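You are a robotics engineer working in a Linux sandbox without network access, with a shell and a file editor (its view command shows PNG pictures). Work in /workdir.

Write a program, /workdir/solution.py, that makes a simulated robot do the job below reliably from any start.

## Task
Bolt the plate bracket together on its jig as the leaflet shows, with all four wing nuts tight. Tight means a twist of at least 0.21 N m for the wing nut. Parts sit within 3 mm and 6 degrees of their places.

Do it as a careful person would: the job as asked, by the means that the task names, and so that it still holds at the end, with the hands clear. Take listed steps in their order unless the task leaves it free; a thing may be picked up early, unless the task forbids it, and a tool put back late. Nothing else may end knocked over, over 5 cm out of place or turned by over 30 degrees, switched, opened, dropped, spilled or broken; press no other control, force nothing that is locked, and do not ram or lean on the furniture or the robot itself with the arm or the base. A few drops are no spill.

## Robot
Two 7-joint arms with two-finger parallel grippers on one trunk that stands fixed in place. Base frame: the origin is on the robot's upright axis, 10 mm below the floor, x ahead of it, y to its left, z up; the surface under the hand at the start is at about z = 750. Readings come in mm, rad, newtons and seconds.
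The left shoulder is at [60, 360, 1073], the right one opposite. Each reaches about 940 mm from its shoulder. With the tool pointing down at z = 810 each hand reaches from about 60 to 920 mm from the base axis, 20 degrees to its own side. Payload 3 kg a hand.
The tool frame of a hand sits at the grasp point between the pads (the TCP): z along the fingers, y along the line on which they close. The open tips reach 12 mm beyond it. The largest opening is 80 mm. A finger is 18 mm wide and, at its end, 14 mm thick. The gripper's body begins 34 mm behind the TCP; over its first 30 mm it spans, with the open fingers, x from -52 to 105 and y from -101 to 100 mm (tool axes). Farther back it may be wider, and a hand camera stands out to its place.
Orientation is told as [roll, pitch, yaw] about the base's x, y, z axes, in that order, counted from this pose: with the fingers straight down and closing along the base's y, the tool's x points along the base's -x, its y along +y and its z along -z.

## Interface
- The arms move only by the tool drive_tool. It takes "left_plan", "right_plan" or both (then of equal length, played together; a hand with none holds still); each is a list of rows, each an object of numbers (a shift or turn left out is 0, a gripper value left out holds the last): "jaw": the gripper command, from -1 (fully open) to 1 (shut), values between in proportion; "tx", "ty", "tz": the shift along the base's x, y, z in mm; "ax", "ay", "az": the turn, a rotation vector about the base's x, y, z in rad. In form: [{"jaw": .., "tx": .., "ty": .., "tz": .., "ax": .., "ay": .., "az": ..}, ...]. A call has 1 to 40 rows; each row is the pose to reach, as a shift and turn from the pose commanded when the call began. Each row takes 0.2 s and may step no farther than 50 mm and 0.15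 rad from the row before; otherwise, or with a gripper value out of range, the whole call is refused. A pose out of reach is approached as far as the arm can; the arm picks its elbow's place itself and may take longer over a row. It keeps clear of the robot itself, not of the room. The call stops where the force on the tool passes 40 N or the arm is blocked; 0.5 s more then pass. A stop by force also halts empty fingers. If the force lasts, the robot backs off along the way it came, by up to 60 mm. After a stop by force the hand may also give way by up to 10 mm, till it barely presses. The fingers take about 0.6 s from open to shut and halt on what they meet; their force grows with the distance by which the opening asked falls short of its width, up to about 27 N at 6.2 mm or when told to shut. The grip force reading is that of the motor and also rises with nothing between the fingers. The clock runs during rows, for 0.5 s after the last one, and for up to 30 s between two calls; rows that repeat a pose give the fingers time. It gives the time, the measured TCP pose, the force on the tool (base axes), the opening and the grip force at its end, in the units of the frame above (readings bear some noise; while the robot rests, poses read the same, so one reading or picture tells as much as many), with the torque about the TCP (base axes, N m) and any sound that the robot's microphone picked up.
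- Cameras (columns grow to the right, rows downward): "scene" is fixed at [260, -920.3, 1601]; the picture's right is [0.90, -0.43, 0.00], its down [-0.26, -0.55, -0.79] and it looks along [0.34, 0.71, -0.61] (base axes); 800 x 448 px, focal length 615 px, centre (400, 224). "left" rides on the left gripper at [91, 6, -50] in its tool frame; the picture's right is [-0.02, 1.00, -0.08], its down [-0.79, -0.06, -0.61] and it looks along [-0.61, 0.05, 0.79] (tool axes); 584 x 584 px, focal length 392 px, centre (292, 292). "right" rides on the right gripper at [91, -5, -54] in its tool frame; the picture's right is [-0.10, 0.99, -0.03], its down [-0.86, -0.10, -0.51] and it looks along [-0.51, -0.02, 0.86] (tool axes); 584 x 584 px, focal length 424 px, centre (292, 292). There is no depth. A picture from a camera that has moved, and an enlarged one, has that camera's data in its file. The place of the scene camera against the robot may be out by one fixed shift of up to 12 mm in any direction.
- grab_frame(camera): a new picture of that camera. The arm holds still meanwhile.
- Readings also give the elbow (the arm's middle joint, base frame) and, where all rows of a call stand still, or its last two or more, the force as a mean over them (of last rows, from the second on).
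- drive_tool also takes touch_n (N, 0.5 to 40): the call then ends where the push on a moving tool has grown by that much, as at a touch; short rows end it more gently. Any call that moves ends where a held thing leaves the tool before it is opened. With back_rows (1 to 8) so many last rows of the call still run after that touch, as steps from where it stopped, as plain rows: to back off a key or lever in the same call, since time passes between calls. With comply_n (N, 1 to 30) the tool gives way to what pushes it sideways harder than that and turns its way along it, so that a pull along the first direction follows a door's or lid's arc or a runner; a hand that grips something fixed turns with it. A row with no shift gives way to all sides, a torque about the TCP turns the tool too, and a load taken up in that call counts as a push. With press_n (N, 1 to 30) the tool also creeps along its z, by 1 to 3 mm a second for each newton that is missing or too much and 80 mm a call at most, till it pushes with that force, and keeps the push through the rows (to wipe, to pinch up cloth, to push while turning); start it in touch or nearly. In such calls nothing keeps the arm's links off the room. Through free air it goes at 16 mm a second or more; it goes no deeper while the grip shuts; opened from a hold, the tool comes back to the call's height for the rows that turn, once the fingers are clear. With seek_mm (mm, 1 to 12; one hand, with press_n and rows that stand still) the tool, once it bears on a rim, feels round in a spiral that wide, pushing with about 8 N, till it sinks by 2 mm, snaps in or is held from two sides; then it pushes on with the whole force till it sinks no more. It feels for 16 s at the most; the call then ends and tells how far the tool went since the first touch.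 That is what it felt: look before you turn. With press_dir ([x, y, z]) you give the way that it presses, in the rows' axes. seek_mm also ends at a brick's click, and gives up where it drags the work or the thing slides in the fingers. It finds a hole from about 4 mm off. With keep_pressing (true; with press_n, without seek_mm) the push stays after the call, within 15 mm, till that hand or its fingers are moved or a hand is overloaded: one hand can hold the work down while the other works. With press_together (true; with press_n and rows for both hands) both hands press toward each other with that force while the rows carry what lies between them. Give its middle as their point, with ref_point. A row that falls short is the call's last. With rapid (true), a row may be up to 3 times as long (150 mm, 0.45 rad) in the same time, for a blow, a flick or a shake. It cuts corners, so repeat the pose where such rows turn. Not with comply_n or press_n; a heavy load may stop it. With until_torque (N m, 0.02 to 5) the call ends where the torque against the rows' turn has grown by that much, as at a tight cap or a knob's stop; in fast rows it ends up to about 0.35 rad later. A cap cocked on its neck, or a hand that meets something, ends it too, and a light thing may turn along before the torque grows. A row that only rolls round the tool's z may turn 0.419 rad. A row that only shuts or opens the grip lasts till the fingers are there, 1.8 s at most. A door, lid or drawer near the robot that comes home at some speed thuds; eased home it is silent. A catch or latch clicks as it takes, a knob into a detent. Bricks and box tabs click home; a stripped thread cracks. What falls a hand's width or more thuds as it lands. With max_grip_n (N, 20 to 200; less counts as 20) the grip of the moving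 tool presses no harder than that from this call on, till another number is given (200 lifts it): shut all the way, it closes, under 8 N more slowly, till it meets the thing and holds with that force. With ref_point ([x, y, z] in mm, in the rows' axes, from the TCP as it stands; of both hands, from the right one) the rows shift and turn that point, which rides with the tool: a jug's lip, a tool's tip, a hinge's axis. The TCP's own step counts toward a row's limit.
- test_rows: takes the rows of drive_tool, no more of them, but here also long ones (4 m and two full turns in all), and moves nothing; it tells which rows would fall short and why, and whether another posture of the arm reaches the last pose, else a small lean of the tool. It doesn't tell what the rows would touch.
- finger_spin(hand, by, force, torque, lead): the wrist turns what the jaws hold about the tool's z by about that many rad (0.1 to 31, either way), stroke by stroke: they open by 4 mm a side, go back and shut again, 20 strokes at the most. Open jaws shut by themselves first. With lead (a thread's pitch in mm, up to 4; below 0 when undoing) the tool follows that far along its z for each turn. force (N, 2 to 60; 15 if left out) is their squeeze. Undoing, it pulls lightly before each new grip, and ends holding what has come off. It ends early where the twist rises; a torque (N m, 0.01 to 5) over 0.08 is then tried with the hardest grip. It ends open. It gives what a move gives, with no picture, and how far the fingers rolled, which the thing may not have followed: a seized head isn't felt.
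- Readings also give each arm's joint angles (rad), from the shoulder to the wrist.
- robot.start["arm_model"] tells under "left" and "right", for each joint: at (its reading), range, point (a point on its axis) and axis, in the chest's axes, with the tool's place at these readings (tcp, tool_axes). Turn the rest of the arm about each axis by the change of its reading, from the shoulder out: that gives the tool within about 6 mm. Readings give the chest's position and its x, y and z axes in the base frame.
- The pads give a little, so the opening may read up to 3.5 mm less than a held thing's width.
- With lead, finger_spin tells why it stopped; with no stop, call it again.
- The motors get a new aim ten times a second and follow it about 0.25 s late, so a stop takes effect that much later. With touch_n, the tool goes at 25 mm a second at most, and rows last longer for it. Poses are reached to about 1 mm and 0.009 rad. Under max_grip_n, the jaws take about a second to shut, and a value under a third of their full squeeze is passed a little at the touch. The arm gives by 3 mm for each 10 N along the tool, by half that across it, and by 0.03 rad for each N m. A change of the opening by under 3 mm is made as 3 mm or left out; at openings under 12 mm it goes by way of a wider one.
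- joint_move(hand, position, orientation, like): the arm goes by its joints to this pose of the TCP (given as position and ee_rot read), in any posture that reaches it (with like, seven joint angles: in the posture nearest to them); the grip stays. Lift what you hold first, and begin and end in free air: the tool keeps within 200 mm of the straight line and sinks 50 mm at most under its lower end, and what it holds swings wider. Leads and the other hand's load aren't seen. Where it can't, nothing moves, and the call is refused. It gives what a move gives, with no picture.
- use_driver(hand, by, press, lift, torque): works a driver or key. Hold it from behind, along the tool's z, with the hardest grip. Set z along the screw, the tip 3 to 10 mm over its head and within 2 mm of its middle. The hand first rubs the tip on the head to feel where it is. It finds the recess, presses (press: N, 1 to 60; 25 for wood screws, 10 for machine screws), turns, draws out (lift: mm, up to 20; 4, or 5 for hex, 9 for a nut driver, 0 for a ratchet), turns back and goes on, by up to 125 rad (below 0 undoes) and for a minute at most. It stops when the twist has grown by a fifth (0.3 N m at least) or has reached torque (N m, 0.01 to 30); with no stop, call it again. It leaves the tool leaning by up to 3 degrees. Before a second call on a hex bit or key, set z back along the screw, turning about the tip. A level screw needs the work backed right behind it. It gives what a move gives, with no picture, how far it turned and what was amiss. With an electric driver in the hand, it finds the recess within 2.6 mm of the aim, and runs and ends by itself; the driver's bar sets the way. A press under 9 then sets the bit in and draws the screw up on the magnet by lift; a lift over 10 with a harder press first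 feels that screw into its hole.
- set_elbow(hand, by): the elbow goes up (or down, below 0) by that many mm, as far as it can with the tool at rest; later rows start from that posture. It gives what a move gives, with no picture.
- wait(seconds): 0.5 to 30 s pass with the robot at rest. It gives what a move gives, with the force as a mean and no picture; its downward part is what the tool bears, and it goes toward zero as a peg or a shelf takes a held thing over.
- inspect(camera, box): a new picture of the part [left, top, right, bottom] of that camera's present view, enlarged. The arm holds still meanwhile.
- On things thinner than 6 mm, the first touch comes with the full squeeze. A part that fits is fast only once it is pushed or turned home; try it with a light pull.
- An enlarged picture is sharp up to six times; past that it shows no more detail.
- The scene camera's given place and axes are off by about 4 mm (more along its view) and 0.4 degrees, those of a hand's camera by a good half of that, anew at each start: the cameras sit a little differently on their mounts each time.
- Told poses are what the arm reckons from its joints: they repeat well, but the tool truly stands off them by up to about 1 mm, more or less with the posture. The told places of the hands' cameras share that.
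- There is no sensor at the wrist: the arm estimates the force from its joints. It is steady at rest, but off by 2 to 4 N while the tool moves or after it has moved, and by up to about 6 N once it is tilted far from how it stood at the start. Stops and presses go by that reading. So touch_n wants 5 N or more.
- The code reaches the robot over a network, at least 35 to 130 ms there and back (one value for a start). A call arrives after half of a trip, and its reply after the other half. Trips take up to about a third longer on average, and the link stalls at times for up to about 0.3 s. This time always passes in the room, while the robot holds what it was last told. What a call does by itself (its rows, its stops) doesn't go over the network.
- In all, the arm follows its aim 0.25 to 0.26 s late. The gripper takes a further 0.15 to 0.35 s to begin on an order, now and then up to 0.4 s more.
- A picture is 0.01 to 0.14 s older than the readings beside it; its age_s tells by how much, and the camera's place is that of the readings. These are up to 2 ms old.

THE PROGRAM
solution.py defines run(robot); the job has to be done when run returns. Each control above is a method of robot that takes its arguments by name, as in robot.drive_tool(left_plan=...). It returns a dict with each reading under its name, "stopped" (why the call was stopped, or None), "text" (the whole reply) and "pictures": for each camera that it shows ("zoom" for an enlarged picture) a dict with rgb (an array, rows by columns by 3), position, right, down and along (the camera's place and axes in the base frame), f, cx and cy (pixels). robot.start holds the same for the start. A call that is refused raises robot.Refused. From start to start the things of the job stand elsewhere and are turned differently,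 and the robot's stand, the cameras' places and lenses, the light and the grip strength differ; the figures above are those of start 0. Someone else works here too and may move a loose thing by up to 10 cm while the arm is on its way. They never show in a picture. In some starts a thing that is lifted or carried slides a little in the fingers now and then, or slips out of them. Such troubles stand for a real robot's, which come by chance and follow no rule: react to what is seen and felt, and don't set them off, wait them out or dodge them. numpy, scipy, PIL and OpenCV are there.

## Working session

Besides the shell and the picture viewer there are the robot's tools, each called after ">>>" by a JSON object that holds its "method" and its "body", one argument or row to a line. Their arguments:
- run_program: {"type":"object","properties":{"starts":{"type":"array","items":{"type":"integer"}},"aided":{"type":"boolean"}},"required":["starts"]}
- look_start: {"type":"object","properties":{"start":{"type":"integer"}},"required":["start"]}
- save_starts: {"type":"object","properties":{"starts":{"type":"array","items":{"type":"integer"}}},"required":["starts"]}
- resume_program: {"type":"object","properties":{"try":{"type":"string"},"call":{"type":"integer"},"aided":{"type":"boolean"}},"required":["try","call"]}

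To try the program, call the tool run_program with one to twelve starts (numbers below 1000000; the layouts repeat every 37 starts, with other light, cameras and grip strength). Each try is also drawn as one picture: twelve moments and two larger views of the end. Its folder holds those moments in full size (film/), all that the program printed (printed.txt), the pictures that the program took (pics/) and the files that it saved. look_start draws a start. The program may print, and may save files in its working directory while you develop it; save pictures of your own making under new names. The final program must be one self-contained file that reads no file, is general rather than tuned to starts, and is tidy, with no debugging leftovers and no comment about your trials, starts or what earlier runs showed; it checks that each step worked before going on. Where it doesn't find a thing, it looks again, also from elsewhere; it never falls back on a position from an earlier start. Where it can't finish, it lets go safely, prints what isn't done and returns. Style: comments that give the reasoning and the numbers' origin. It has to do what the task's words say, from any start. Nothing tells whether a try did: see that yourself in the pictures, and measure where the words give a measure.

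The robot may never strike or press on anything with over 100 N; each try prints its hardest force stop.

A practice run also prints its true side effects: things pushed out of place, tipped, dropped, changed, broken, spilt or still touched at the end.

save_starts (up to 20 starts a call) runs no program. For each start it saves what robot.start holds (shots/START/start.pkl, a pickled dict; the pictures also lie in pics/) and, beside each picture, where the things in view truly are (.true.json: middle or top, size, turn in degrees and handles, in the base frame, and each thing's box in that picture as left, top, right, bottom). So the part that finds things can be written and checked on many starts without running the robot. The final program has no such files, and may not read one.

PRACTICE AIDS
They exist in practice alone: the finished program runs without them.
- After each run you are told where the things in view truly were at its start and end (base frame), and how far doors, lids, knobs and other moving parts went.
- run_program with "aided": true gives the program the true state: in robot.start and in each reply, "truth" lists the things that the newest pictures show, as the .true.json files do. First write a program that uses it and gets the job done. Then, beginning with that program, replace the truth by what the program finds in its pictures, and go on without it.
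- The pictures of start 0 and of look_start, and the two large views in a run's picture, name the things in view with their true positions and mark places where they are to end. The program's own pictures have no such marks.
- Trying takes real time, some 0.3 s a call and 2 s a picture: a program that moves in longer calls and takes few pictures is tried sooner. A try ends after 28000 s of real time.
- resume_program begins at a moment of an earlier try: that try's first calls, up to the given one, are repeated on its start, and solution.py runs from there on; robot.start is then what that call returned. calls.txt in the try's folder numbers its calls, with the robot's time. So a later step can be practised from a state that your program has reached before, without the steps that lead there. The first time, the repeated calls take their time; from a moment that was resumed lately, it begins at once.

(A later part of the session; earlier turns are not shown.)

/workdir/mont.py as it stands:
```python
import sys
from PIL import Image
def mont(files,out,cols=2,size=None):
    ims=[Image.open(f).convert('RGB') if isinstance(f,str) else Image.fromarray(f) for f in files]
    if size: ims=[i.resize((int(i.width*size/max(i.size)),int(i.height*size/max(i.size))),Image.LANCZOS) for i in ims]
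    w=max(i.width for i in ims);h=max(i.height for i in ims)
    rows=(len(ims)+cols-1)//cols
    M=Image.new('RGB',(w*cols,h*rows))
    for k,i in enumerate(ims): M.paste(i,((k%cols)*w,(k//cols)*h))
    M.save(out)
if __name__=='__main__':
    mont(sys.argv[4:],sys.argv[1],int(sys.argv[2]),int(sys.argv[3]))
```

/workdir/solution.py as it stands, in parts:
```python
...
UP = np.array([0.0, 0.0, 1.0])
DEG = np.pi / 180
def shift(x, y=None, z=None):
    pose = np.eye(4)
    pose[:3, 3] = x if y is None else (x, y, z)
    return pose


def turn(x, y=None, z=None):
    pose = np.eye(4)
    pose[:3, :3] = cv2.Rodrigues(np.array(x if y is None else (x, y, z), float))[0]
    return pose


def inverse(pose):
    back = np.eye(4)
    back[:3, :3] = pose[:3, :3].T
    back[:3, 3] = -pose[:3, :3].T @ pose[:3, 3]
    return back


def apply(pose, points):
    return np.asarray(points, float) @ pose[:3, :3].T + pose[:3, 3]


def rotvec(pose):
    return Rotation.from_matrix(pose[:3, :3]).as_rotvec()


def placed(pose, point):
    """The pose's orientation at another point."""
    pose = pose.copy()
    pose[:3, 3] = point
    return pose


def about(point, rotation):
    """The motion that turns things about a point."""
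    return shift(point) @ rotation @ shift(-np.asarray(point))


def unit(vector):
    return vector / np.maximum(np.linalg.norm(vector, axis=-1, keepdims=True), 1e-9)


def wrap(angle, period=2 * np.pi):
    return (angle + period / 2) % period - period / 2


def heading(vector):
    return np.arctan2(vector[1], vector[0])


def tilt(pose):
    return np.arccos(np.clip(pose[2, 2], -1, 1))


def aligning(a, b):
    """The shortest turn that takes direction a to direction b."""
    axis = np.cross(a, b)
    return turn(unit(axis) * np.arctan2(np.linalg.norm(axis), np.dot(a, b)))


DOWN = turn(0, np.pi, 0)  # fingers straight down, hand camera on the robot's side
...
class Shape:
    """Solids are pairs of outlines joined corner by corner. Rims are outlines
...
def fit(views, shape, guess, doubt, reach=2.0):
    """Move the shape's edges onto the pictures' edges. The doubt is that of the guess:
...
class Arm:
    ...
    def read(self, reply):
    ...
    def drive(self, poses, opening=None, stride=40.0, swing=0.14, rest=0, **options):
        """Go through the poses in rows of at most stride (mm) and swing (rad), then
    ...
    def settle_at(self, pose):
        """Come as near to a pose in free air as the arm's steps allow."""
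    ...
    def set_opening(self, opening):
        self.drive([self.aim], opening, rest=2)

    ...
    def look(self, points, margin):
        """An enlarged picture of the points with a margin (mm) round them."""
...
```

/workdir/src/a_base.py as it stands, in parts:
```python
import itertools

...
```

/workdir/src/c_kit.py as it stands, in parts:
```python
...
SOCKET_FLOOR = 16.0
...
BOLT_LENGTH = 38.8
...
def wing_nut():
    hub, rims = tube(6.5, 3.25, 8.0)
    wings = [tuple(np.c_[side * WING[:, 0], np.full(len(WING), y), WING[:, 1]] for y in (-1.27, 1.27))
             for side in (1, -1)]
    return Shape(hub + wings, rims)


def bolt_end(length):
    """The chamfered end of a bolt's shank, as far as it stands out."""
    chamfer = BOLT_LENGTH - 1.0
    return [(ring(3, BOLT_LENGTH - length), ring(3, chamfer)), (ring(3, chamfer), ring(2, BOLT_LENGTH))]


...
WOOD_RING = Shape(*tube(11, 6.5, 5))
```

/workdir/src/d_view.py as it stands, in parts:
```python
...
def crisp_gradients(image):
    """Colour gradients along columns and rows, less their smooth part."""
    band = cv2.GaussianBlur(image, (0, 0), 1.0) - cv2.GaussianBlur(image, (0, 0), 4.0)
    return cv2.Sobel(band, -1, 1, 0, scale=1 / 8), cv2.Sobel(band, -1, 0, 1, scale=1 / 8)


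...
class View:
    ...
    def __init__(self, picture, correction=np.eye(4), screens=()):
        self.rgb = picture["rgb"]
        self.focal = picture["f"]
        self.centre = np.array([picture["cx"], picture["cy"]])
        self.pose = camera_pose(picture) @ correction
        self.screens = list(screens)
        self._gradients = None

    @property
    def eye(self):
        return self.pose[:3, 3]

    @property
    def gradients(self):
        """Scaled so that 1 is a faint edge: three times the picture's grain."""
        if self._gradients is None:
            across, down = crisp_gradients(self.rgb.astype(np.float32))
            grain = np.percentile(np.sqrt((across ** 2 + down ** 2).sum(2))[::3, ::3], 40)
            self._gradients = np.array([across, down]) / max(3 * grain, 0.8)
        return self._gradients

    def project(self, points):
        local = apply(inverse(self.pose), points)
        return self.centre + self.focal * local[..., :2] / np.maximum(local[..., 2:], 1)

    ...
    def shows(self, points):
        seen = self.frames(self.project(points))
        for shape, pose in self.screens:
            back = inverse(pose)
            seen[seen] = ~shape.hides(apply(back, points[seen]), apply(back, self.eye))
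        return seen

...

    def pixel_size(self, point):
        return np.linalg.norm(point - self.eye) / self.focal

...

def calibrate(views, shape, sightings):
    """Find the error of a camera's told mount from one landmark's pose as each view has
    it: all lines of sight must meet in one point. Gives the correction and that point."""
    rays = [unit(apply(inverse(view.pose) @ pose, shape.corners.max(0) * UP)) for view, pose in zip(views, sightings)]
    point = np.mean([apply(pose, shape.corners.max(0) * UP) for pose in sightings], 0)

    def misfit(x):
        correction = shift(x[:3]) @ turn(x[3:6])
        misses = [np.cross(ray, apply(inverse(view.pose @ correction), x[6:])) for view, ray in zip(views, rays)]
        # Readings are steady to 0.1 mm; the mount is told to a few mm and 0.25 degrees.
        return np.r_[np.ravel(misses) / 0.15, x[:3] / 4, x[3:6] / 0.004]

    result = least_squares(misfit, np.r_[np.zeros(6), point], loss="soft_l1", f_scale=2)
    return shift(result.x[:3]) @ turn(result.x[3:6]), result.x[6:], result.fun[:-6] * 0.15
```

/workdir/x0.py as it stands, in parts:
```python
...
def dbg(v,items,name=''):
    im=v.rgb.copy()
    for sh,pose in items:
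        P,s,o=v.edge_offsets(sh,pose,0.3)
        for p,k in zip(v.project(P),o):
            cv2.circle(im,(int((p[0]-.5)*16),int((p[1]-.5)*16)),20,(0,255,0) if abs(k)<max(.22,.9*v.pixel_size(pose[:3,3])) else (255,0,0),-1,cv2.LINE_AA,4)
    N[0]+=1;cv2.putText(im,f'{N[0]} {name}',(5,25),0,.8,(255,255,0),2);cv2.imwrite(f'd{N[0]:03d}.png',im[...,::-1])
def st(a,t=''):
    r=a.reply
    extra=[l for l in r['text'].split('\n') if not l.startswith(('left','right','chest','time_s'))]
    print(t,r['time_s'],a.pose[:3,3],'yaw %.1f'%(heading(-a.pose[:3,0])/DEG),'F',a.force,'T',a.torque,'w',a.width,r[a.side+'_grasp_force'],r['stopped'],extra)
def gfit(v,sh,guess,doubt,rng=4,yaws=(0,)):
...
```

View /workdir/tmp/a.png

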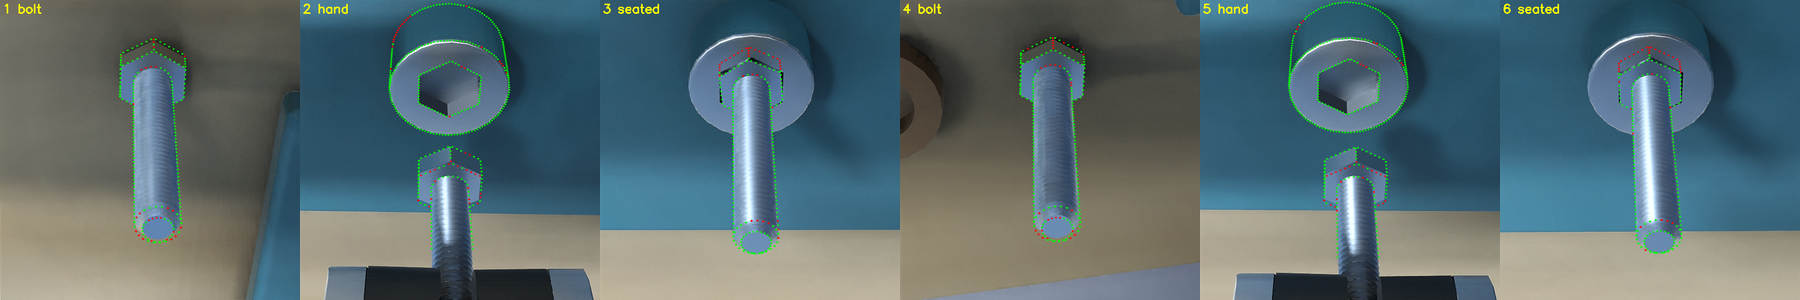

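```bash
cd /workdir; python3 - <<'EOF' > e4.py
import pickle
K,S=pickle.load(open('runs/006_start19/state.pkl','rb'))
print('K=np.array(%r);S=np.array(%r)@shift(0,0,-1.6)'%(K.tolist(),S.tolist()))
EOF
sed -i 's/^JIG_TOP = .*/JIG_TOP = 9.6/; s/^SOCKET_TOP = .*/SOCKET_TOP = 21.2/; s/^SOCKET_FLOOR = .*/SOCKET_FLOOR = 17.6/' src/c_kit.py
cat >> e4.py <<'EOF'
NUT=wing_nut();TIP=Shape(bolt_end(7),spacing=.4)
def two(L,sh,guess,doubt,name,yaws=(0,),rng=5,h=75):
    V=[];c=apply(guess,sh.middle)
    for yaw in (-.7,.7):
        L.drive([shift(c)@turn(0,0,yaw)@shift(20,0,h)@DOWN],60,rest=4);V.append(L.look(c,sh.radius+8))
    p,s=gfit(V,sh,guess,doubt,rng,yaws);dbg(V[0],[(sh,p)],name);print(name,apply(inverse(S),p[:3,3]),p[:3,2],p[:3,0],s)
    return p
def inhand(L,sh,H,name):
    v=L.look(apply(L.pose@H,sh.middle),22);p,s=fit([v],sh,L.pose@H,[1,1,1,.1,.1,.1]);dbg(v,[(sh,p)],name)
    d=inverse(L.pose@H)@p;print(name,d[:3,3],rotvec(d)/DEG,s)
    return inverse(L.pose)@p
def run(robot):
    L=Arm(robot,'left');L.correction=K;zb=S[2,3]
    L.drive([shift(0,0,30)@L.aim])
    T=two(L,TIP,S@shift(0,60,SOCKET_FLOOR),[3,3,3,.001,.001,.001],'tip',rng=0,h=55)
    two(L,WOOD_RING,S@shift(54,30-170,0),[3,3,3,.001,.001,.001],'ring')
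    g=shift(477,337,zb+6.5)@turn(0,0,140*DEG)@turn(0,np.pi/2,0)@turn(0,0,np.pi/2)@shift(0,0,-8.2)
    P=two(L,NUT,g,[5,5,3,.05,.05,.3],'nut')
    c=apply(P,[0,0,12]);yaw=heading(-P[:3,2])
    R=turn(0,0,yaw)@turn(0,-25*DEG,0)@DOWN
    G=shift(c+[0,0,6.2])@R@shift(0,0,-3)
    L.drive([shift(0,0,60)@G],42);L.settle_at(G);st(L,'at');print(G[:3,3])
    L.drive([shift(0,0,-4)@G],stride=1,rest=2);st(L,'pushed 4')
    L.settle_at(G);L.set_opening(0);st(L,'shut');H=inverse(L.pose)@P
    L.drive([shift(0,0,50)@L.aim],stride=15,rest=3);H=inhand(L,NUT,H,'lifted')
    R=turn(0,0,-.2)@turn(0,45*DEG,0)@DOWN
    low=apply(R@H,NUT.corners)[:,2].min()
    G=shift(465,335,zb-low+0.3)@R
    L.drive([shift(0,0,50)@G],rest=3);H=inhand(L,NUT,H,'turned');print('tilt',tilt(G@H)/DEG)
    L.settle_at(G);st(L,'down');L.set_opening(42);st(L,'open')
    P=L.pose@H;P=about(P[:3,3],aligning(P[:3,2],UP))@P;P[2,3]=zb
    L.drive([shift(0,0,60)@L.aim],stride=12)
    print('expected',apply(inverse(S),P[:3,3]),P[:3,0])
    P=two(L,NUT,P,[5,5,1,.01,.01,.3],'upright')
    yaw=wrap(heading(P[:3,1]),np.pi)
    G=shift(P[:3,3]+[0,0,16])@turn(0,0,yaw)@DOWN
    L.drive([shift(0,0,50)@G],42);L.settle_at(G);L.set_opening(0);st(L,'shut');H=inverse(L.pose)@P
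    L.drive([shift(0,0,80)@L.aim],stride=15)
    tip=apply(T,[0,0,BOLT_LENGTH])
    L.drive([shift(tip+[0,0,30])@turn(0,0,1.2)@DOWN],rest=3);H=inhand(L,NUT,H,'over')
    P=L.pose@H;P=placed(aligning(P[:3,2],UP)@P,tip)
    G=P@inverse(H)
    L.settle_at(shift(0,0,2)@G);st(L,'above');print((L.pose@H)[:3,3]-tip)
    for dz in (0,-1.6,-3.2):
        L.drive([shift(0,0,dz)@G],stride=1,rest=2);st(L,dz);print((L.pose@H)[:3,3]-tip)
    inhand(L,NUT,H,'on')
    for k in range(4):
        L.drive([shift(0,0,-.125)@about(tip,turn(0,0,-np.pi/4))@L.aim],rest=2);st(L,'turn');print((L.pose@H)[:3,3]-tip)
    for k in range(2):
        r=robot.finger_spin(hand='left',by=6.3,lead=1,force=15);L.read(r);st(L,'spin');L.aim=L.pose
        dbg(L.look(tip,25),[],'spun')
    L.drive([shift(0,0,40)@L.aim],50)
    L.drive([placed(turn(0,0,-.7)@DOWN,L.aim[:3,3])])
    P=two(L,NUT,shift(tip-[0,0,3]),[1,1,3,.03,.03,.3],'screwed',np.arange(0,3.14,.2),0,55);print(P[:3,3]-tip)
EOF
cat src/[a-y]_*.py x0.py e4.py > solution.py
```

```text
(no output)
```

>>> {"method": "resume_program", "body": {
  "try": "006_start19",
  "call": 59
}}

```text
start 19: the program ran to its end; ended at 224 s after 57 calls; force stops 0; side effects: none; picture: runs/007_start19/film.png
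truly, at the start (base frame, mm): slim bracket plate middle [507.0, 191.0, 772.0], turned 90.0 degrees; grey felt liner middle [603.0, 386.0, 773.0], turned 174.0 degrees; slim bracket plate middle [605.0, 498.0, 772.0], turned -165.0 degrees; long bolt middle [432.0, 56.0, 776.0], turned -131.0 degrees; white spacer middle [683.0, -124.0, 764.0], turned 27.0 degrees; wide washer middle [558.0, 18.0, 767.0], turned -105.0 degrees; long bolt middle [592.0, -128.0, 776.0], turned -161.0 degrees; white spacer middle [654.0, -155.0, 764.0], turned -158.0 degrees; wide washer middle [558.0, -40.0, 767.0], turned 101.0 degrees; long bolt middle [598.0, 47.0, 776.0], turned 32.0 degrees; white spacer middle [615.0, -38.0, 764.0], turned -145.0 degrees; wide washer middle [556.0, -98.0, 767.0], turned 92.0 degrees; long bolt middle [699.0, 46.0, 776.0], turned 18.0 degrees; white spacer middle [603.0, -162.0, 764.0], turned 101.0 degrees; wide washer middle [556.0, -156.0, 767.0], turned 87.0 degrees; wing nut middle [477.0, 336.0, 763.0], turned -130.0 degrees
truly, at the end (base frame, mm): slim bracket plate middle [507.0, 191.0, 772.0], turned 90.0 degrees; grey felt liner middle [603.0, 386.0, 773.0], turned 174.0 degrees; slim bracket plate middle [605.0, 498.0, 772.0], turned -165.0 degrees; long bolt middle [644.0, 97.0, 794.0], turned -145.0 degrees; white spacer middle [683.0, -124.0, 764.0], turned 27.0 degrees; wide washer middle [558.0, 18.0, 767.0], turned -105.0 degrees; long bolt middle [592.0, -128.0, 776.0], turned -161.0 degrees; white spacer middle [654.0, -155.0, 764.0], turned -158.0 degrees; wide washer middle [558.0, -40.0, 767.0], turned 101.0 degrees; long bolt middle [644.0, 157.0, 794.0], turned 36.0 degrees; white spacer middle [615.0, -37.0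, 764.0], turned -145.0 degrees; wide washer middle [557.0, -98.0, 767.0], turned 92.0 degrees; long bolt middle [645.0, 217.0, 794.0], turned 23.0 degrees; white spacer middle [603.0, -162.0, 764.0], turned 101.0 degrees; wide washer middle [556.0, -156.0, 767.0], turned 87.0 degrees; wing nut middle [497.0, 344.0, 762.0], turned 58.0 degrees
0.78  0.62 -0.01] [-0.62 -0.78  0.13] 0.6300719715051593
at 162.1 [473.9 340.7 771.4] yaw -38.5 F [ 1.5  1.5 -0.2] T [-0.19  0.13 -0.19] w 42.5 0.0 None []
[473.97 340.86 771.39]
pushed 4 163.9 [473.9 340.7 771.3] yaw -38.5 F [ 0.7  1.3 11.4] T [-0.32  0.3  -0.17] w 42.5 0.2 None []
shut 167.0 [473.7 340.4 771.3] yaw -38.4 F [ 0.8 -0.3  0.8] T [-0.02  0.1  -0.15] w 0.0 30.3 None []
lifted [-0.02 -0.02  0.01] [0.2  0.05 0.44] 0.05
turned [-0. -0.  0.] [-0.  0. -0.] 0.0
tilt 20.167594023628542
down 175.5 [464.9 335.3 774.6] yaw -11.3 F [-0.5  0.3 -0.6] T [ 0.06  0.04 -0.13] w 0.0 30.4 None []
open 177.1 [464.8 335.3 774.6] yaw -11.3 F [-0.5  0.2 -0.7] T [ 0.06  0.06 -0.15] w 42.1 0.1 None []
expected [-184.91  176.8     0.04] [-0.06 -1.   -0.  ]
upright [-179.54  174.17    0.04] [-0. -0.  1.] [-0.07 -1.   -0.  ] 0.004166666666666667
shut 190.9 [466.5 334.5 772.3] yaw -4.1 F [ 1.1  2.2 -0.4] T [-0.02  0.23 -0.17] w 0.0 29.9 None []
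over [ 0. -0.  0.] [-0. -0. -0.] 0.0
above 197.3 [643.9 217.7 830. ] yaw 68.9 F [ 1.   1.8 -0.3] T [-0.08  0.12 -0.02] w 0.0 30.0 None []
[ 0.04 -0.04  1.66]
0 198.7 [643.9 217.6 828.5] yaw 68.9 F [0.9 1.9 0.3] T [-0.07  0.11 -0.03] w 0.0 30.7 None []
[ 0.04 -0.14  0.16]
-1.6 200.1 [644.1 217.7 827. ] yaw 68.9 F [0.9 1.3 0. ] T [-0.04  0.18 -0.03] w 0.0 30.6 None []
[ 0.24 -0.04 -1.34]
-3.2 201.4 [644.  217.7 825.6] yaw 68.9 F [0.9 1.8 1.1] T [-0.14  0.18 -0.07] w 0.0 30.6 None []
[ 0.14 -0.04 -2.74]
on [-0.03  0.09  0.09] [ 0.09  0.04 -0.02] 0.12
turn 203.7 [644.4 217.9 825.6] yaw 24.0 F [1.2 1.2 0.8] T [-0.1   0.14 -0.11] w 0.0 30.4 None []
[ 0.33 -0.18 -2.74]
turn 205.9 [644.1 218.1 825.6] yaw -21.3 F [0.4 0.4 1.9] T [-0.08  0.    0.01] w 0.0 30.4 None []
[-0.46 -0.1  -2.74]
turn 208.2 [645.6 218.  825.6] yaw -66.0 F [0.9 0.8 2.3] T [-0.04  0.04 -0.25] w 0.0 30.4 None []
[ 0.7   0.06 -2.74]
turn 210.4 [644.8 217.8 825.5] yaw -111.2 F [1.2 1.2 2.7] T [ 0.03  0.12 -0.09] w 0.0 30.0 None []
[-0.14  0.3  -2.84]
spin 212.5 [645.3 217.9 825.8] yaw -111.0 F [1.4 1.5 0.1] T [-0.04  0.16 -0.08] w 0.0 30.2 the jaws are shut, and hold nothing ['fingers rolled: 0.0', 'strokes: 0', 'stopped: the jaws are shut, and hold nothing']
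spin 214.6 [645.3 217.9 825.8] yaw -111.0 F [1.4 1.5 0.1] T [-0.03  0.16 -0.09] w 0.0 30.1 the jaws are shut, and hold nothing ['fingers rolled: 0.0', 'strokes: 0', 'stopped: the jaws are shut, and hold nothing']
screwed [-0.48 59.97 51.73] [0.01 0.01 1.  ] [ 0.83  0.56 -0.01] 0.11991341991341992
[-0.23 -0.03 -4.32]
```

```bash
cd /workdir; head -4 runs/007_start19/printed.txt | cut -c1-220; python3 mont.py tmp/a.png 4 400 runs/007_start19/d00[1-4].png; grep -n inspect runs/007_start19/calls.txt | tail -16 | head -8
```

```text
tip [-0.26 60.   17.25] [-0.  0.  1.] [ 1.   -0.01  0.  ] 0.9166666666666667
ring [  55.45 -139.9    -0.38] [0. 0. 1.] [ 1.   -0.01 -0.  ] 0.9823979591836735
nut [-161.68  173.08    6.11] [-0.78  0.62 -0.01] [-0.62 -0.78  0.13] 0.6300719715051593
at 162.1 [473.9 340.7 771.4] yaw -38.5 F [ 1.5  1.5 -0.2] T [-0.19  0.13 -0.19] w 42.5 0.0 None []
63:63 137.6 s inspect
65:65 141.0 s inspect
67:67 144.6 s inspect
69:69 148.0 s inspect
71:71 152.1 s inspect
73:73 155.5 s inspect
81:81 169.1 s inspect
83:83 172.3 s inspect
```

View /workdir/tmp/a.png

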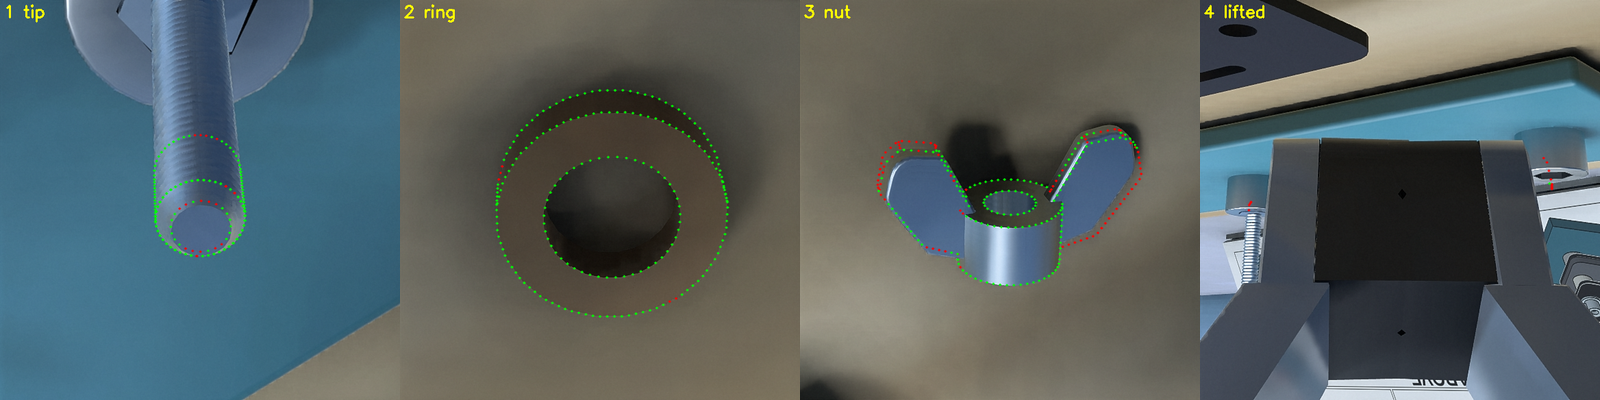

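```bash
cd /workdir; python3 - <<'EOF'
s=open('e4.py').read()
a=s.index("    L.drive([shift(0,0,30)@L.aim])");b=s.index("    c=apply(P,[0,0,12])")
s=s[:a]+'''    T=S@shift(-.26,60,17.25)
    g=shift(478,338,zb+6.3)@turn(0,0,141*DEG)@turn(0,np.pi/2,0)@turn(0,0,np.pi/2+.3)@shift(0,0,-8.2)
    P=two(L,NUT,g,[5,5,3,.2,.2,.3],'nut',rng=2.5)
    c=apply(P,[0,0,8]);yaw=wrap(heading(P[:3,2])-np.pi/2,np.pi)
    lev=aligning(P[:3,0],unit(P[:3,0]*[1,1,0]));half=turn(rotvec(lev)/2)
    G=shift(c+[0,0,4.8])@inverse(half)@turn(0,0,yaw)@DOWN@shift(0,0,-3)
    L.drive([shift(0,0,60)@G],27);L.settle_at(G);st(L,'at');L.set_opening(0);st(L,'shut');H=inverse(L.pose)@P
    L.drive([shift(0,0,30)@L.aim],stride=15,rest=3);H=inhand(L,NUT,H,'lifted')
    G=shift(-8,0,.3)@about(c,lev)@G
    L.drive([shift(0,0,30)@G]);L.settle_at(G);st(L,'laid');P=L.pose@H;L.set_opening(27);L.drive([shift(0,0,60)@L.aim],stride=15)
    print('expected',apply(inverse(S),P[:3,3]),P[:3,2],P[:3,0])
    P=two(L,NUT,P,[5,5,3,.2,.2,.3],'nut',rng=2.5)
'''+s[b:]
s=s.replace("G=shift(c+[0,0,6.2])@R","G=shift(c+[0,0,6.5])@R")
s=s.replace("    for k in range(2):\n        r=robot","    for k in range(1):\n        r=robot")
open('e5.py','w').write(s)
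EOF
cat src/[a-y]_*.py x0.py e5.py > solution.py
```

```text
(no output)
```

>>> {"method": "resume_program", "body": {
  "try": "007_start19",
  "call": 73
}}

```text
start 19: the program ran to its end; ended at 270 s after 62 calls; force stops 0; side effects: none; picture: runs/008_start19/film.png
truly, at the start (base frame, mm): slim bracket plate middle [507.0, 191.0, 772.0], turned 90.0 degrees; grey felt liner middle [603.0, 386.0, 773.0], turned 174.0 degrees; slim bracket plate middle [605.0, 498.0, 772.0], turned -165.0 degrees; long bolt middle [432.0, 56.0, 776.0], turned -131.0 degrees; white spacer middle [683.0, -124.0, 764.0], turned 27.0 degrees; wide washer middle [558.0, 18.0, 767.0], turned -105.0 degrees; long bolt middle [592.0, -128.0, 776.0], turned -161.0 degrees; white spacer middle [654.0, -155.0, 764.0], turned -158.0 degrees; wide washer middle [558.0, -40.0, 767.0], turned 101.0 degrees; long bolt middle [598.0, 47.0, 776.0], turned 32.0 degrees; white spacer middle [615.0, -38.0, 764.0], turned -145.0 degrees; wide washer middle [556.0, -98.0, 767.0], turned 92.0 degrees; long bolt middle [699.0, 46.0, 776.0], turned 18.0 degrees; white spacer middle [603.0, -162.0, 764.0], turned 101.0 degrees; wide washer middle [556.0, -156.0, 767.0], turned 87.0 degrees; wing nut middle [477.0, 336.0, 763.0], turned -130.0 degrees
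truly, at the end (base frame, mm): slim bracket plate middle [507.0, 191.0, 772.0], turned 90.0 degrees; grey felt liner middle [603.0, 386.0, 773.0], turned 174.0 degrees; slim bracket plate middle [605.0, 498.0, 772.0], turned -165.0 degrees; long bolt middle [644.0, 97.0, 794.0], turned -145.0 degrees; white spacer middle [683.0, -124.0, 764.0], turned 27.0 degrees; wide washer middle [558.0, 18.0, 767.0], turned -105.0 degrees; long bolt middle [592.0, -128.0, 776.0], turned -161.0 degrees; white spacer middle [654.0, -155.0, 764.0], turned -158.0 degrees; wide washer middle [558.0, -40.0, 767.0], turned 101.0 degrees; long bolt middle [644.0, 157.0, 794.0], turned 36.0 degrees; white spacer middle [615.0, -37.0, 764.0], turned -145.0 degrees; wide washer middle [557.0, -98.0, 767.0], turned 92.0 degrees; long bolt middle [645.0, 217.0, 794.0], turned 23.0 degrees; white spacer middle [603.0, -162.0, 764.0], turned 101.0 degrees; wide washer middle [556.0, -156.0, 767.0], turned 87.0 degrees; wing nut middle [622.0, 253.0, 772.0], turned 64.0 degrees
1.4 -0.4] T [-0.02  0.19 -0.02] w 14.4 39.3 None []
expected [-169.66  173.92    5.66] [-0.79  0.61 -0.  ] [-0.61 -0.79 -0.02]
nut [-170.81  172.68    5.45] [-0.79  0.61  0.01] [-0.59 -0.76 -0.28] 0.8539111054739168
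at 190.4 [464.6 340.2 771.4] yaw -37.6 F [ 0.6  1.2 -0.5] T [-0.04  0.15 -0.27] w 42.5 0.0 None []
[464.7  340.39 771.17]
pushed 4 192.2 [464.7 340.3 771.3] yaw -37.6 F [-0.1  0.6 11.9] T [-0.18  0.33 -0.26] w 42.5 0.2 None []
shut 195.0 [464.  339.6 774.8] yaw -37.8 F [-2.  -0.8  9.9] T [-0.08  0.05 -0.11] w 11.2 38.9 None []
lifted [ 0.49 -0.47  0.01] [-2.71  0.8  -1.08] 0.26605504587155965
turned [-0.11  0.12 -0.04] [-2.23 -1.31 -0.64] 0.17307692307692307
tilt 14.448446400256326
down 202.4 [464.5 334.9 775.9] yaw -11.8 F [-0.9  3.5  1.5] T [-0.23 -0.19  0.17] w 11.2 38.9 None []
open 203.9 [464.5 334.9 776. ] yaw -11.8 F [-0.9  3.6  1.7] T [-0.23 -0.19  0.21] w 42.1 0.0 None []
expected [-189.27  177.46    0.04] [-0.49 -0.87 -0.  ]
upright [-183.75  172.48   -0.04] [-0. -0.  1.] [-0.5  -0.86 -0.  ] 0.1253752993961475
shut 221.0 [462.  332.4 772.2] yaw -30.0 F [0.  1.7 0.3] T [-0.06  0.03 -0.09] w 11.2 39.3 None []
over [0.04 0.14 0.08] [ 0.3  -0.    0.14] 0.22857142857142856
above 229.2 [644.1 217.7 830.2] yaw 68.7 F [1.6 3.  0.1] T [-0.23  0.15 -0.02] w 11.2 39.3 None []
[-0.15  0.44  1.95]
0 230.5 [644.3 217.6 829.3] yaw 68.7 F [1.6 2.1 1.8] T [-0.12  0.1   0.01] w 11.2 39.1 None []
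[0.05 0.34 1.05]
-1.6 231.9 [644.2 217.4 829.2] yaw 68.7 F [1.2 2.5 4.3] T [-0.17  0.02  0.04] w 11.2 39.2 None []
[-0.02  0.13  0.95]
-3.2 233.3 [645.  217.1 829. ] yaw 68.7 F [0.9 2.8 8.2] T [-0.21  0.13  0.02] w 11.2 38.7 None []
[ 0.81 -0.18  0.75]
on [-0.13 -0.01  0.12] [-0.65 -0.22 -0.2 ] 0.25
turn 235.6 [644.8 216.9 829. ] yaw 23.8 F [0.9 1.5 6.1] T [-0.1   0.05 -0.08] w 11.2 38.8 None []
[ 0.77 -0.54  0.75]
turn 237.7 [644.7 217.3 829. ] yaw -21.1 F [3.1 0.7 9.4] T [-0.11  0.31  0.04] w 11.2 39.0 None []
[ 0.74 -0.45  0.75]
turn 239.9 [644.6 217.6 829. ] yaw -66.1 F [1.9 0.4 8.7] T [-0.02  0.22 -0.03] w 11.2 38.5 None []
[ 0.39 -0.38  0.75]
turn 242.1 [645.  217.4 829. ] yaw -111.0 F [-1.   1.3  7.3] T [ 0.03  0.1  -0.06] w 11.2 39.5 None []
[ 0.5  -0.69  0.75]
spin 262.2 [645.1 218.2 826. ] yaw -60.9 F [ 1.5  0.4 -1.3] T [ 0.08  0.22 -0.05] w 0.0 22.7 the grip shut on nothing ['fingers rolled: 2.269', 'strokes: 2', 'stopped: the grip shut on nothing']
screwed [-0.43 60.   51.85] [-0. -0.  1.] [-0.84  0.55 -0.  ] 0.11415202613225037
[-0.17  0.   -4.2 ]
```

```bash
cd /workdir; d=$(ls -d runs/* | tail -1); head -14 $d/printed.txt | cut -c1-220; python3 mont.py tmp/a.png 5 360 $d/d0*.png
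```

```text
nut [-161.38  173.31    5.79] [-0.77  0.64  0.  ] [-0.6  -0.73  0.31] 0.9129054865839007
at 166.5 [478.5 338.1 769.8] yaw 50.6 F [-0.4  1.7  1. ] T [-0.05 -0.09 -0.11] w 27.4 0.0 None []
shut 168.4 [478.4 338.1 769.8] yaw 50.6 F [-0.6  1.6  1.1] T [-0.04 -0.1  -0.13] w 14.4 38.8 None []
lifted [ 0.2  -0.68  0.74] [ 0.68  2.21 -0.63] 0.9016393442622951
laid 174.0 [469.3 336.6 770. ] yaw 50.3 F [ 1.4  1.4 -0.4] T [-0.02  0.19 -0.02] w 14.4 39.3 None []
expected [-169.66  173.92    5.66] [-0.79  0.61 -0.  ] [-0.61 -0.79 -0.02]
nut [-170.81  172.68    5.45] [-0.79  0.61  0.01] [-0.59 -0.76 -0.28] 0.8539111054739168
at 190.4 [464.6 340.2 771.4] yaw -37.6 F [ 0.6  1.2 -0.5] T [-0.04  0.15 -0.27] w 42.5 0.0 None []
[464.7  340.39 771.17]
pushed 4 192.2 [464.7 340.3 771.3] yaw -37.6 F [-0.1  0.6 11.9] T [-0.18  0.33 -0.26] w 42.5 0.2 None []
shut 195.0 [464.  339.6 774.8] yaw -37.8 F [-2.  -0.8  9.9] T [-0.08  0.05 -0.11] w 11.2 38.9 None []
lifted [ 0.49 -0.47  0.01] [-2.71  0.8  -1.08] 0.26605504587155965
turned [-0.11  0.12 -0.04] [-2.23 -1.31 -0.64] 0.17307692307692307
tilt 14.448446400256326
```

View /workdir/tmp/a.png

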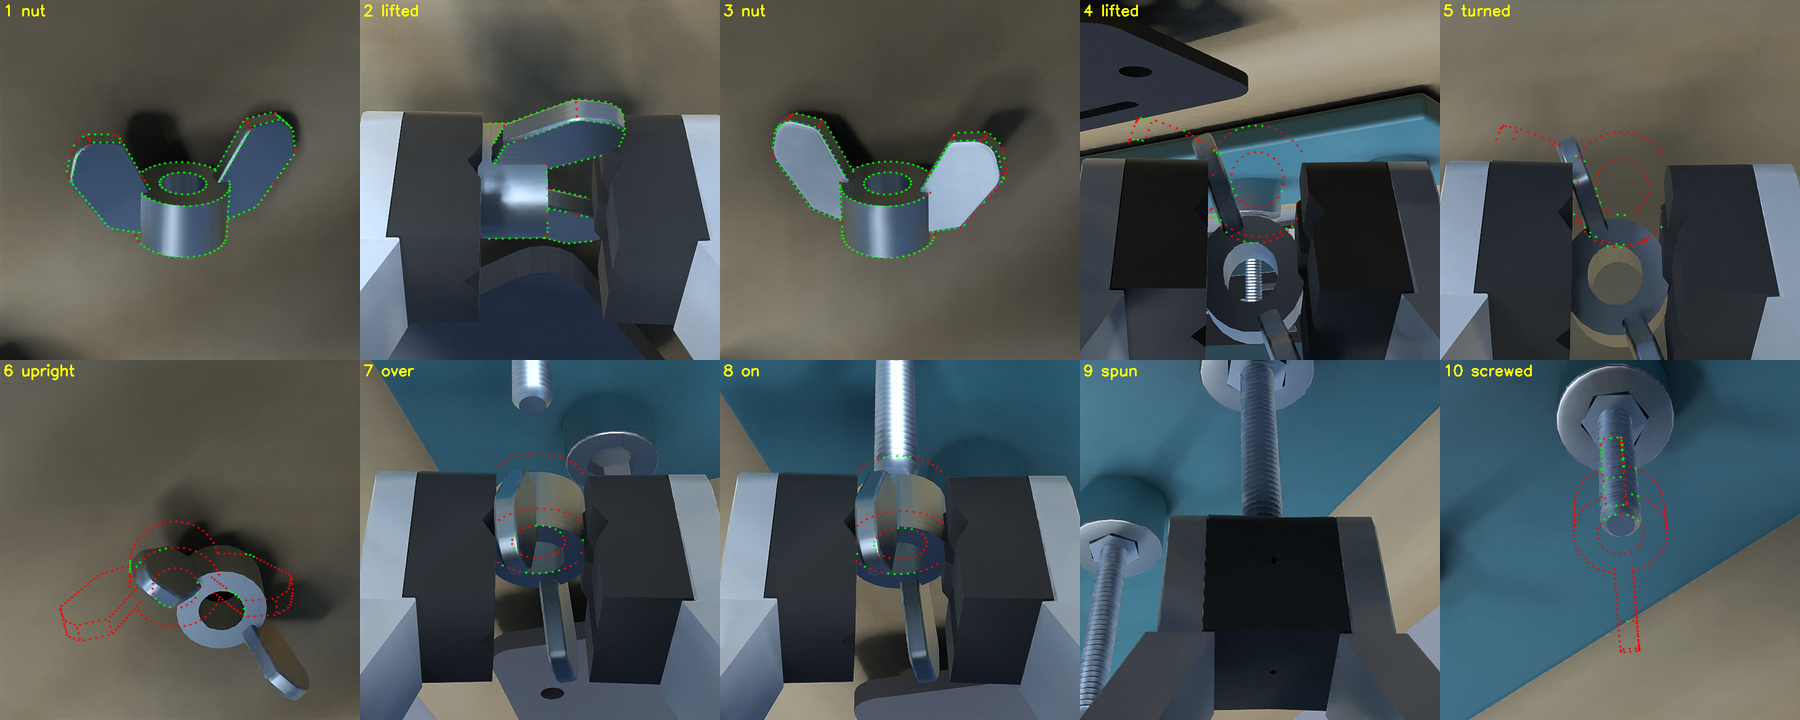

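```bash
cd /workdir; sed -i 's/^JIG_TOP = .*/JIG_TOP = 10.0/; s/^SOCKET_TOP = .*/SOCKET_TOP = 21.6/; s/^SOCKET_FLOOR = .*/SOCKET_FLOOR = 17.8/' src/c_kit.py
python3 - <<'EOF'
s=open('src/d_view.py').read()
s=s.replace('''        self._gradients = None

''','''
''').replace('''    @property
    def gradients(self):
        """Scaled so that 1 is a faint edge: three times the picture's grain."""
        if self._gradients is None:
            across, down = crisp_gradients(self.rgb.astype(np.float32))
            grain = np.percentile(np.sqrt((across ** 2 + down ** 2).sum(2))[::3, ::3], 40)
            self._gradients = np.array([across, down]) / max(3 * grain, 0.8)
        return self._gradients
''','''    @functools.cached_property
    def gradients(self):
        """Scaled so that 1 is a faint edge: three times the picture's grain."""
        across, down = crisp_gradients(self.rgb.astype(np.float32))
        grain = np.percentile(np.sqrt((across ** 2 + down ** 2).sum(2))[::3, ::3], 40)
        return np.array([across, down]) / max(3 * grain, 0.8)

    @functools.cached_property
    def edge_pixels(self):
        """A mask of thin edges, and the direction across the edge at each pixel."""
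        across, down = self.gradients
        xx, yy, xy = (across * across).sum(2), (down * down).sum(2), (across * down).sum(2)
        strength, angle = np.sqrt(xx + yy), np.arctan2(2 * xy, xx - yy) / 2
        thin = cv2.Canny(*[(100 * strength * part).astype(np.int16) for part in (np.cos(angle), np.sin(angle))],
                         100, 160, L2gradient=True)
        return (thin > 0) & (strength > 0.3 * cv2.dilate(strength, np.ones((11, 11), np.uint8))), angle

    @functools.cached_property
    def edge_distances(self):
        """For each of 12 directions, the distance (px) to the nearest edge that runs so."""
        edges, angle = self.edge_pixels
        return np.array([cv2.distanceTransform(
            (~(edges & (np.abs(wrap(angle - k * np.pi / 12, np.pi)) < 20 * DEG))).astype(np.uint8), cv2.DIST_L2, 3)
            for k in range(12)])
''').replace('''    def pixel_size(self''','''    def on_level(self, pixels, z):
        """Where the lines of sight through the pixels meet a height."""
        flat = (np.asarray(pixels, float) - self.centre) / self.focal
        rays = np.concatenate([flat, np.ones_like(flat[..., :1])], -1) @ self.pose[:3, :3].T
        return self.eye + rays * (z - self.eye[2]) / np.minimum(rays[..., 2:], -1e-3)

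    def likeness(self, shape, pose, shifts, slack):
        """For each shift of the pose, how near (0 to 1) the shape's edges come to the picture's."""
        points, tangents = shape.edges(pose, self.eye)
        seen = np.flatnonzero(self.shows(points))
        if len(seen) < 0.2 * len(points):
            return np.zeros(len(shifts))
        seen = seen[np.linspace(0, len(seen) - 1, 70).astype(int)]
        points = points[seen]
        along = self.project(points + 0.1 * tangents[seen]) - self.project(points)
        directions = np.round(np.arctan2(along[:, 0], -along[:, 1]) * 12 / np.pi).astype(int) % 12
        local = apply(inverse(self.pose), points).T[:, None] + (shifts @ self.pose[:3, :3]).T[..., None]
        columns, rows = (np.clip(self.centre[k] + self.focal * local[k] / local[2], 0,
                                 self.rgb.shape[1 - k] - 1).astype(int) for k in (0, 1))
        gaps = self.edge_distances[directions, rows, columns] * self.pixel_size(pose[:3, 3]) / slack
        return np.mean(1 / (1 + gaps ** 2), 1)

    def pixel_size(self''').replace('''def calibrate(''','''def grid(reach, step, axes=(0, 1)):
    """Shifts that fill a square, along two of the axes."""
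    line = np.arange(-int(reach / step), int(reach / step) + 1) * step
    shifts = np.zeros((len(line) ** 2, 3))
    shifts[:, axes] = list(itertools.product(line, line))
    return shifts


def search(views, shape, guesses, shifts, doubt, slack=1.0, tries=4):
    """The best fit among the guessed poses, each tried at all the shifts."""
    ranked = []
    for guess in guesses:
        likeness = sum(view.likeness(shape, guess, shifts, slack) for view in views)
        ranked.append((likeness.max(), shift(shifts[likeness.argmax()]) @ guess))
    ranked.sort(key=lambda entry: -entry[0])
    return max((fit(views, shape, guess, doubt, 1.5 * slack) for _, guess in ranked[:tries]),
               key=lambda result: result[1])


def calibrate(''')
open('src/d_view.py','w').write(s)
s=open('src/a_base.py').read().replace("import itertools","import functools\nimport itertools")
open('src/a_base.py','w').write(s)
s=open('e4.py').read()
s=s[:s.index('def run')].replace('-1.6)','-2.0)')
s+='''
LY=[turn(0,0,y*DEG)@shift(0,0,6.3)@turn(0,np.pi/2,0)@turn(0,0,np.pi/2+r)@shift(0,0,-8.2) for y in range(0,360,12) for r in (-.29,0,.29)]
ST=[turn(0,0,y*DEG) for y in range(0,180,12)]
def find(L,c,name,z=None,h=75):
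    V=[];c=np.r_[c[:2],S[2,3] if z is None else z]
    for yaw in (-.5,.5):
        L.drive([shift(c+[0,0,7])@turn(0,0,yaw)@shift(20,0,h)@DOWN],60,rest=3);V.append(L.look(c+[0,0,7],32))
    t=time.time()
    p,s=search(V,NUT,[shift(c)@g for g in LY+ST],grid(12,1.2),[3,3,3,.1,.1,.2]);dbg(V[0],[(NUT,p)],name);print(name,apply(inverse(S),p[:3,3]),p[:3,2],p[:3,0],round(s,2),round(time.time()-t,1))
    return p
def inhand(L,sh,H,name):
    c=apply(L.pose@H,[0,0,11.5])
    v=L.look(apply(L.pose@H,sh.middle),22)
    p,s=search([v],sh,[about(c,turn(L.pose[:3,1]*a)@turn((L.pose@H)[:3,2]*b))@L.pose@H for a in (-.4,-.2,0,.2,.4) for b in (-.2,0,.2)],grid(4,.8,(0,2))@L.pose[:3,:3].T,[1,1,1,.1,.1,.1],.6);dbg(v,[(sh,p)],name)
    d=inverse(L.pose@H)@p;print(name,d[:3,3],rotvec(d)/DEG,round(s,2))
    return inverse(L.pose)@p
'''
open('x1.py','w').write(s)
EOF
cat > e6.py <<'EOF'
def run(robot):
    L=Arm(robot,'left');L.correction=K;zb=S[2,3]
    c=np.array([478,338,0.])
    for k,(al,dz,g) in enumerate(((0,0,200),(0,-1,200),(8,-1,200),(15,-1,200),(8,-1,20))):
        P=find(L,c,'nut')
        if P[2,2]>.5: break
        c=apply(P,[0,0,11.8]);yaw=heading(-P[:3,2])
        R=turn(0,0,yaw)@turn(0,-al*DEG,0)@DOWN
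        G=shift(c[0],c[1],zb+.5+dz+4.5*np.sin(al*DEG))@R@shift(-4.5 if al else 0,0,-12)
        L.drive([shift(0,0,60)@G],40);L.settle_at(shift(0,0,4)@G);L.drive([G],rest=2);st(L,'at');print(al,G[:3,3])
        L.drive([G],0,rest=3,max_grip_n=g);st(L,'shut');H=inverse(L.pose)@P
        L.drive([shift(0,0,40)@L.aim],stride=12,rest=3);st(L,'up');H=inhand(L,NUT,H,'lifted')
        c=apply(P,NUT.middle)
        if L.width<25 : L.drive([shift(0,0,4)@G],stride=12);L.set_opening(42);L.drive([shift(0,0,60)@L.aim],stride=12);continue
        if k<3: L.drive([shift(0,0,1.5)@G],stride=12);L.set_opening(42);L.drive([shift(0,0,60)@L.aim],stride=12);continue
        R=turn(0,0,-.2)@turn(0,46*DEG,0)@DOWN
        low=apply(R@H,NUT.corners)[:,2].min()
        G=shift(465,335,zb-low+0.3)@R
        L.drive([shift(0,0,50)@G],rest=3);H=inhand(L,NUT,H,'turned');print('tilt',tilt(G@H)/DEG,G[:3,3])
        L.settle_at(G);st(L,'down');L.set_opening(42);st(L,'open');c=apply(L.pose@H,NUT.middle)
        L.drive([shift(0,0,60)@L.aim],stride=12)
    else: P=find(L,c,'upright')
    pickle.dump(P,open('P.pkl','wb'))
    for th in (50,58,-35,-42):
        R=turn(0,0,0)@turn(0,th*DEG,0)@DOWN
        G=shift(apply(S,[-75 if th<0 else -160,-120,60]))@R
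        L.drive([shift(0,0,60)@G,G]);L.drive([shift(0,0,-50)@G],stride=4,touch_n=6);print('tilt',th,'contact',L.pose[2,3]-zb,L.force,L.reply['left_joint angles'])
        L.drive([shift(0,0,60)@G])
EOF
sed -i 's/\[-75 if th<0 else -160,-120,60\]/[-95 if th<0 else -190,135,60]/; s/R=turn(0,0,0)@turn(0,th/R=turn(0,0,0)@turn(0,th/' e6.py
cat src/[a-y]_*.py x0.py x1.py e6.py > solution.py
```

```text
(no output)
```

>>> {"method": "resume_program", "body": {
  "try": "007_start19",
  "call": 73
}}

```text
start 19: the program ran to its end; ended at 292 s after 89 calls; force stops 1, the hardest at 76 N; side effects: none; picture: runs/009_start19/film.png
truly, at the start (base frame, mm): slim bracket plate middle [507.0, 191.0, 772.0], turned 90.0 degrees; grey felt liner middle [603.0, 386.0, 773.0], turned 174.0 degrees; slim bracket plate middle [605.0, 498.0, 772.0], turned -165.0 degrees; long bolt middle [432.0, 56.0, 776.0], turned -131.0 degrees; white spacer middle [683.0, -124.0, 764.0], turned 27.0 degrees; wide washer middle [558.0, 18.0, 767.0], turned -105.0 degrees; long bolt middle [592.0, -128.0, 776.0], turned -161.0 degrees; white spacer middle [654.0, -155.0, 764.0], turned -158.0 degrees; wide washer middle [558.0, -40.0, 767.0], turned 101.0 degrees; long bolt middle [598.0, 47.0, 776.0], turned 32.0 degrees; white spacer middle [615.0, -38.0, 764.0], turned -145.0 degrees; wide washer middle [556.0, -98.0, 767.0], turned 92.0 degrees; long bolt middle [699.0, 46.0, 776.0], turned 18.0 degrees; white spacer middle [603.0, -162.0, 764.0], turned 101.0 degrees; wide washer middle [556.0, -156.0, 767.0], turned 87.0 degrees; wing nut middle [477.0, 336.0, 763.0], turned -130.0 degrees
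truly, at the end (base frame, mm): slim bracket plate middle [508.0, 185.0, 772.0], turned 89.0 degrees; grey felt liner middle [603.0, 386.0, 773.0], turned 174.0 degrees; slim bracket plate middle [605.0, 498.0, 772.0], turned -165.0 degrees; long bolt middle [644.0, 97.0, 794.0], turned -145.0 degrees; white spacer middle [683.0, -124.0, 764.0], turned 27.0 degrees; wide washer middle [558.0, 18.0, 767.0], turned -105.0 degrees; long bolt middle [592.0, -128.0, 776.0], turned -161.0 degrees; white spacer middle [654.0, -155.0, 764.0], turned -158.0 degrees; wide washer middle [558.0, -40.0, 767.0], turned 101.0 degrees; long bolt middle [644.0, 157.0, 794.0], turned 36.0 degrees; white spacer middle [615.0, -37.0, 764.0], turned -145.0 degrees; wide washer middle [557.0, -98.0, 767.0], turned 92.0 degrees; white spacer middle [603.0, -162.0, 764.0], turned 101.0 degrees; wide washer middle [556.0, -156.0, 767.0], turned 87.0 degrees; wing nut middle [489.0, 323.0, 763.0], turned -151.0 degrees; wing nut middle [429.0, -10.0, 763.0], turned -53.0 degrees
 0.   -0.09] w 30.2 39.1 None []
up 171.8 [475.2 340.1 808.4] yaw -39.4 F [ 0.9  1.7 -1. ] T [-0.21  0.14 -0.11] w 30.2 38.7 None []
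lifted [ 0.02 -0.92  0.12] [-0.83 -0.54  0.3 ] 0.91
nut [-161.12  172.92    6.05] [-0.77  0.64  0.01] [-0.6  -0.73  0.31] 0.9 0.6
at 190.4 [475.1 340.4 768.8] yaw -39.8 F [-0.3  2.8  3. ] T [-0.26  0.25  0.04] w 40.3 0.2 None []
0 [475.83 339.96 767.57]
shut 192.2 [476.  340.  768.6] yaw -39.8 F [-1.   2.   5.4] T [-0.27  0.18 -0.02] w 30.2 39.3 None []
up 194.2 [475.3 339.9 807.6] yaw -39.9 F [ 1.2  1.9 -0.1] T [-0.1   0.18 -0.08] w 30.2 39.1 None []
lifted [-0.55 -0.48 -0.17] [-0.37  0.09 -1.05] 0.93
nut [-161.08  173.15    6.34] [-0.77  0.63  0.  ] [-0.6  -0.74  0.31] 0.89 0.6
at 210.8 [477.9 338.3 769.7] yaw -39.5 F [-0.1  1.2  1.5] T [-0.07  0.09  0.08] w 40.3 0.1 None []
8 [477.99 338.39 768.7 ]
shut 212.4 [477.9 338.3 769.7] yaw -39.5 F [0.8 0.7 2. ] T [-0.11  0.15  0.08] w 30.2 39.3 None []
up 214.3 [477.5 338.7 808.8] yaw -39.5 F [ 0.6  0.4 -1. ] T [ 0.13 -0.07 -0.15] w 30.2 39.0 None []
lifted [-0.17 -1.39 -1.47] [-0.17  0.1   0.04] 0.91
nut [-161.5   173.44    6.57] [-0.77  0.63 -0.  ] [-0.6  -0.73  0.31] 0.9 0.6
at 229.7 [476.1 339.5 770.6] yaw -39.5 F [-0.1  1.6  3.1] T [-0.01  0.02 -0.12] w 40.0 0.0 None []
15 [476.37 339.65 769.49]
shut 231.3 [478.1 340.7 774.5] yaw -39.6 F [ 2.6  2.2 12.2] T [ 0.1   0.08 -0.18] w 11.2 39.2 None []
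up 233.3 [475.9 339.6 809.3] yaw -39.5 F [ 0.9 -0.4 -0.1] T [ 0.04  0.16 -0.21] w 11.2 39.4 None []
lifted [ 1.65  4.29 -2.85] [-1.51  1.27 10.65] 0.36
nut [-148.43  171.04    5.36] [-0.86 -0.51 -0.07] [ 0.46 -0.82  0.32] 0.13 0.6
at 251.1 [491.3 324.9 771.2] yaw 30.8 F [ 2.1  1.7 15.5] T [-0.66 -0.05 -0.02] w 40.7 0.7 None []
8 [489.85 325.81 768.7 ]
shut 257.3 [493.3 322.9 771.5] yaw 30.3 F [ 6.7 -7.5 18.3] T [-0.22 -0.05 -0.16] w 13.7 17.6 None []
up 259.3 [488.6 327.1 803.7] yaw 30.4 F [ 2.2  1.  -2.6] T [ 0.01  0.32 -0.1 ] w 0.0 30.5 None []
lifted [-0.27 -0.65 -0.94] [-23.89   7.73   0.21] 0.87
upright [-161.5   171.01    6.33] [ 0.48 -0.88 -0.02] [ 0.83  0.46 -0.3 ] 0.9 0.6
tilt 50 contact 20.63142330798246 [-1.5  3.   2.2] [-0.134, 0.646, 0.253, 2.039, -0.045, 1.342, 0.173]
tilt 58 contact 28.33142330798239 [0.1 3.5 0.9] [-0.119, 0.716, 0.239, 1.929, -0.026, 1.518, 0.162]
tilt -35 contact 55.63142330798246 [ 0.7  1.9 -0.7] [0.494, 0.499, -0.319, 2.651, -0.009, -0.572, 0.267]
tilt -42 contact 125.13142330798246 [0.3 0.3 0.9] [0.773, 0.339, -0.586, 2.738, 0.012, -0.574, 0.274]
```

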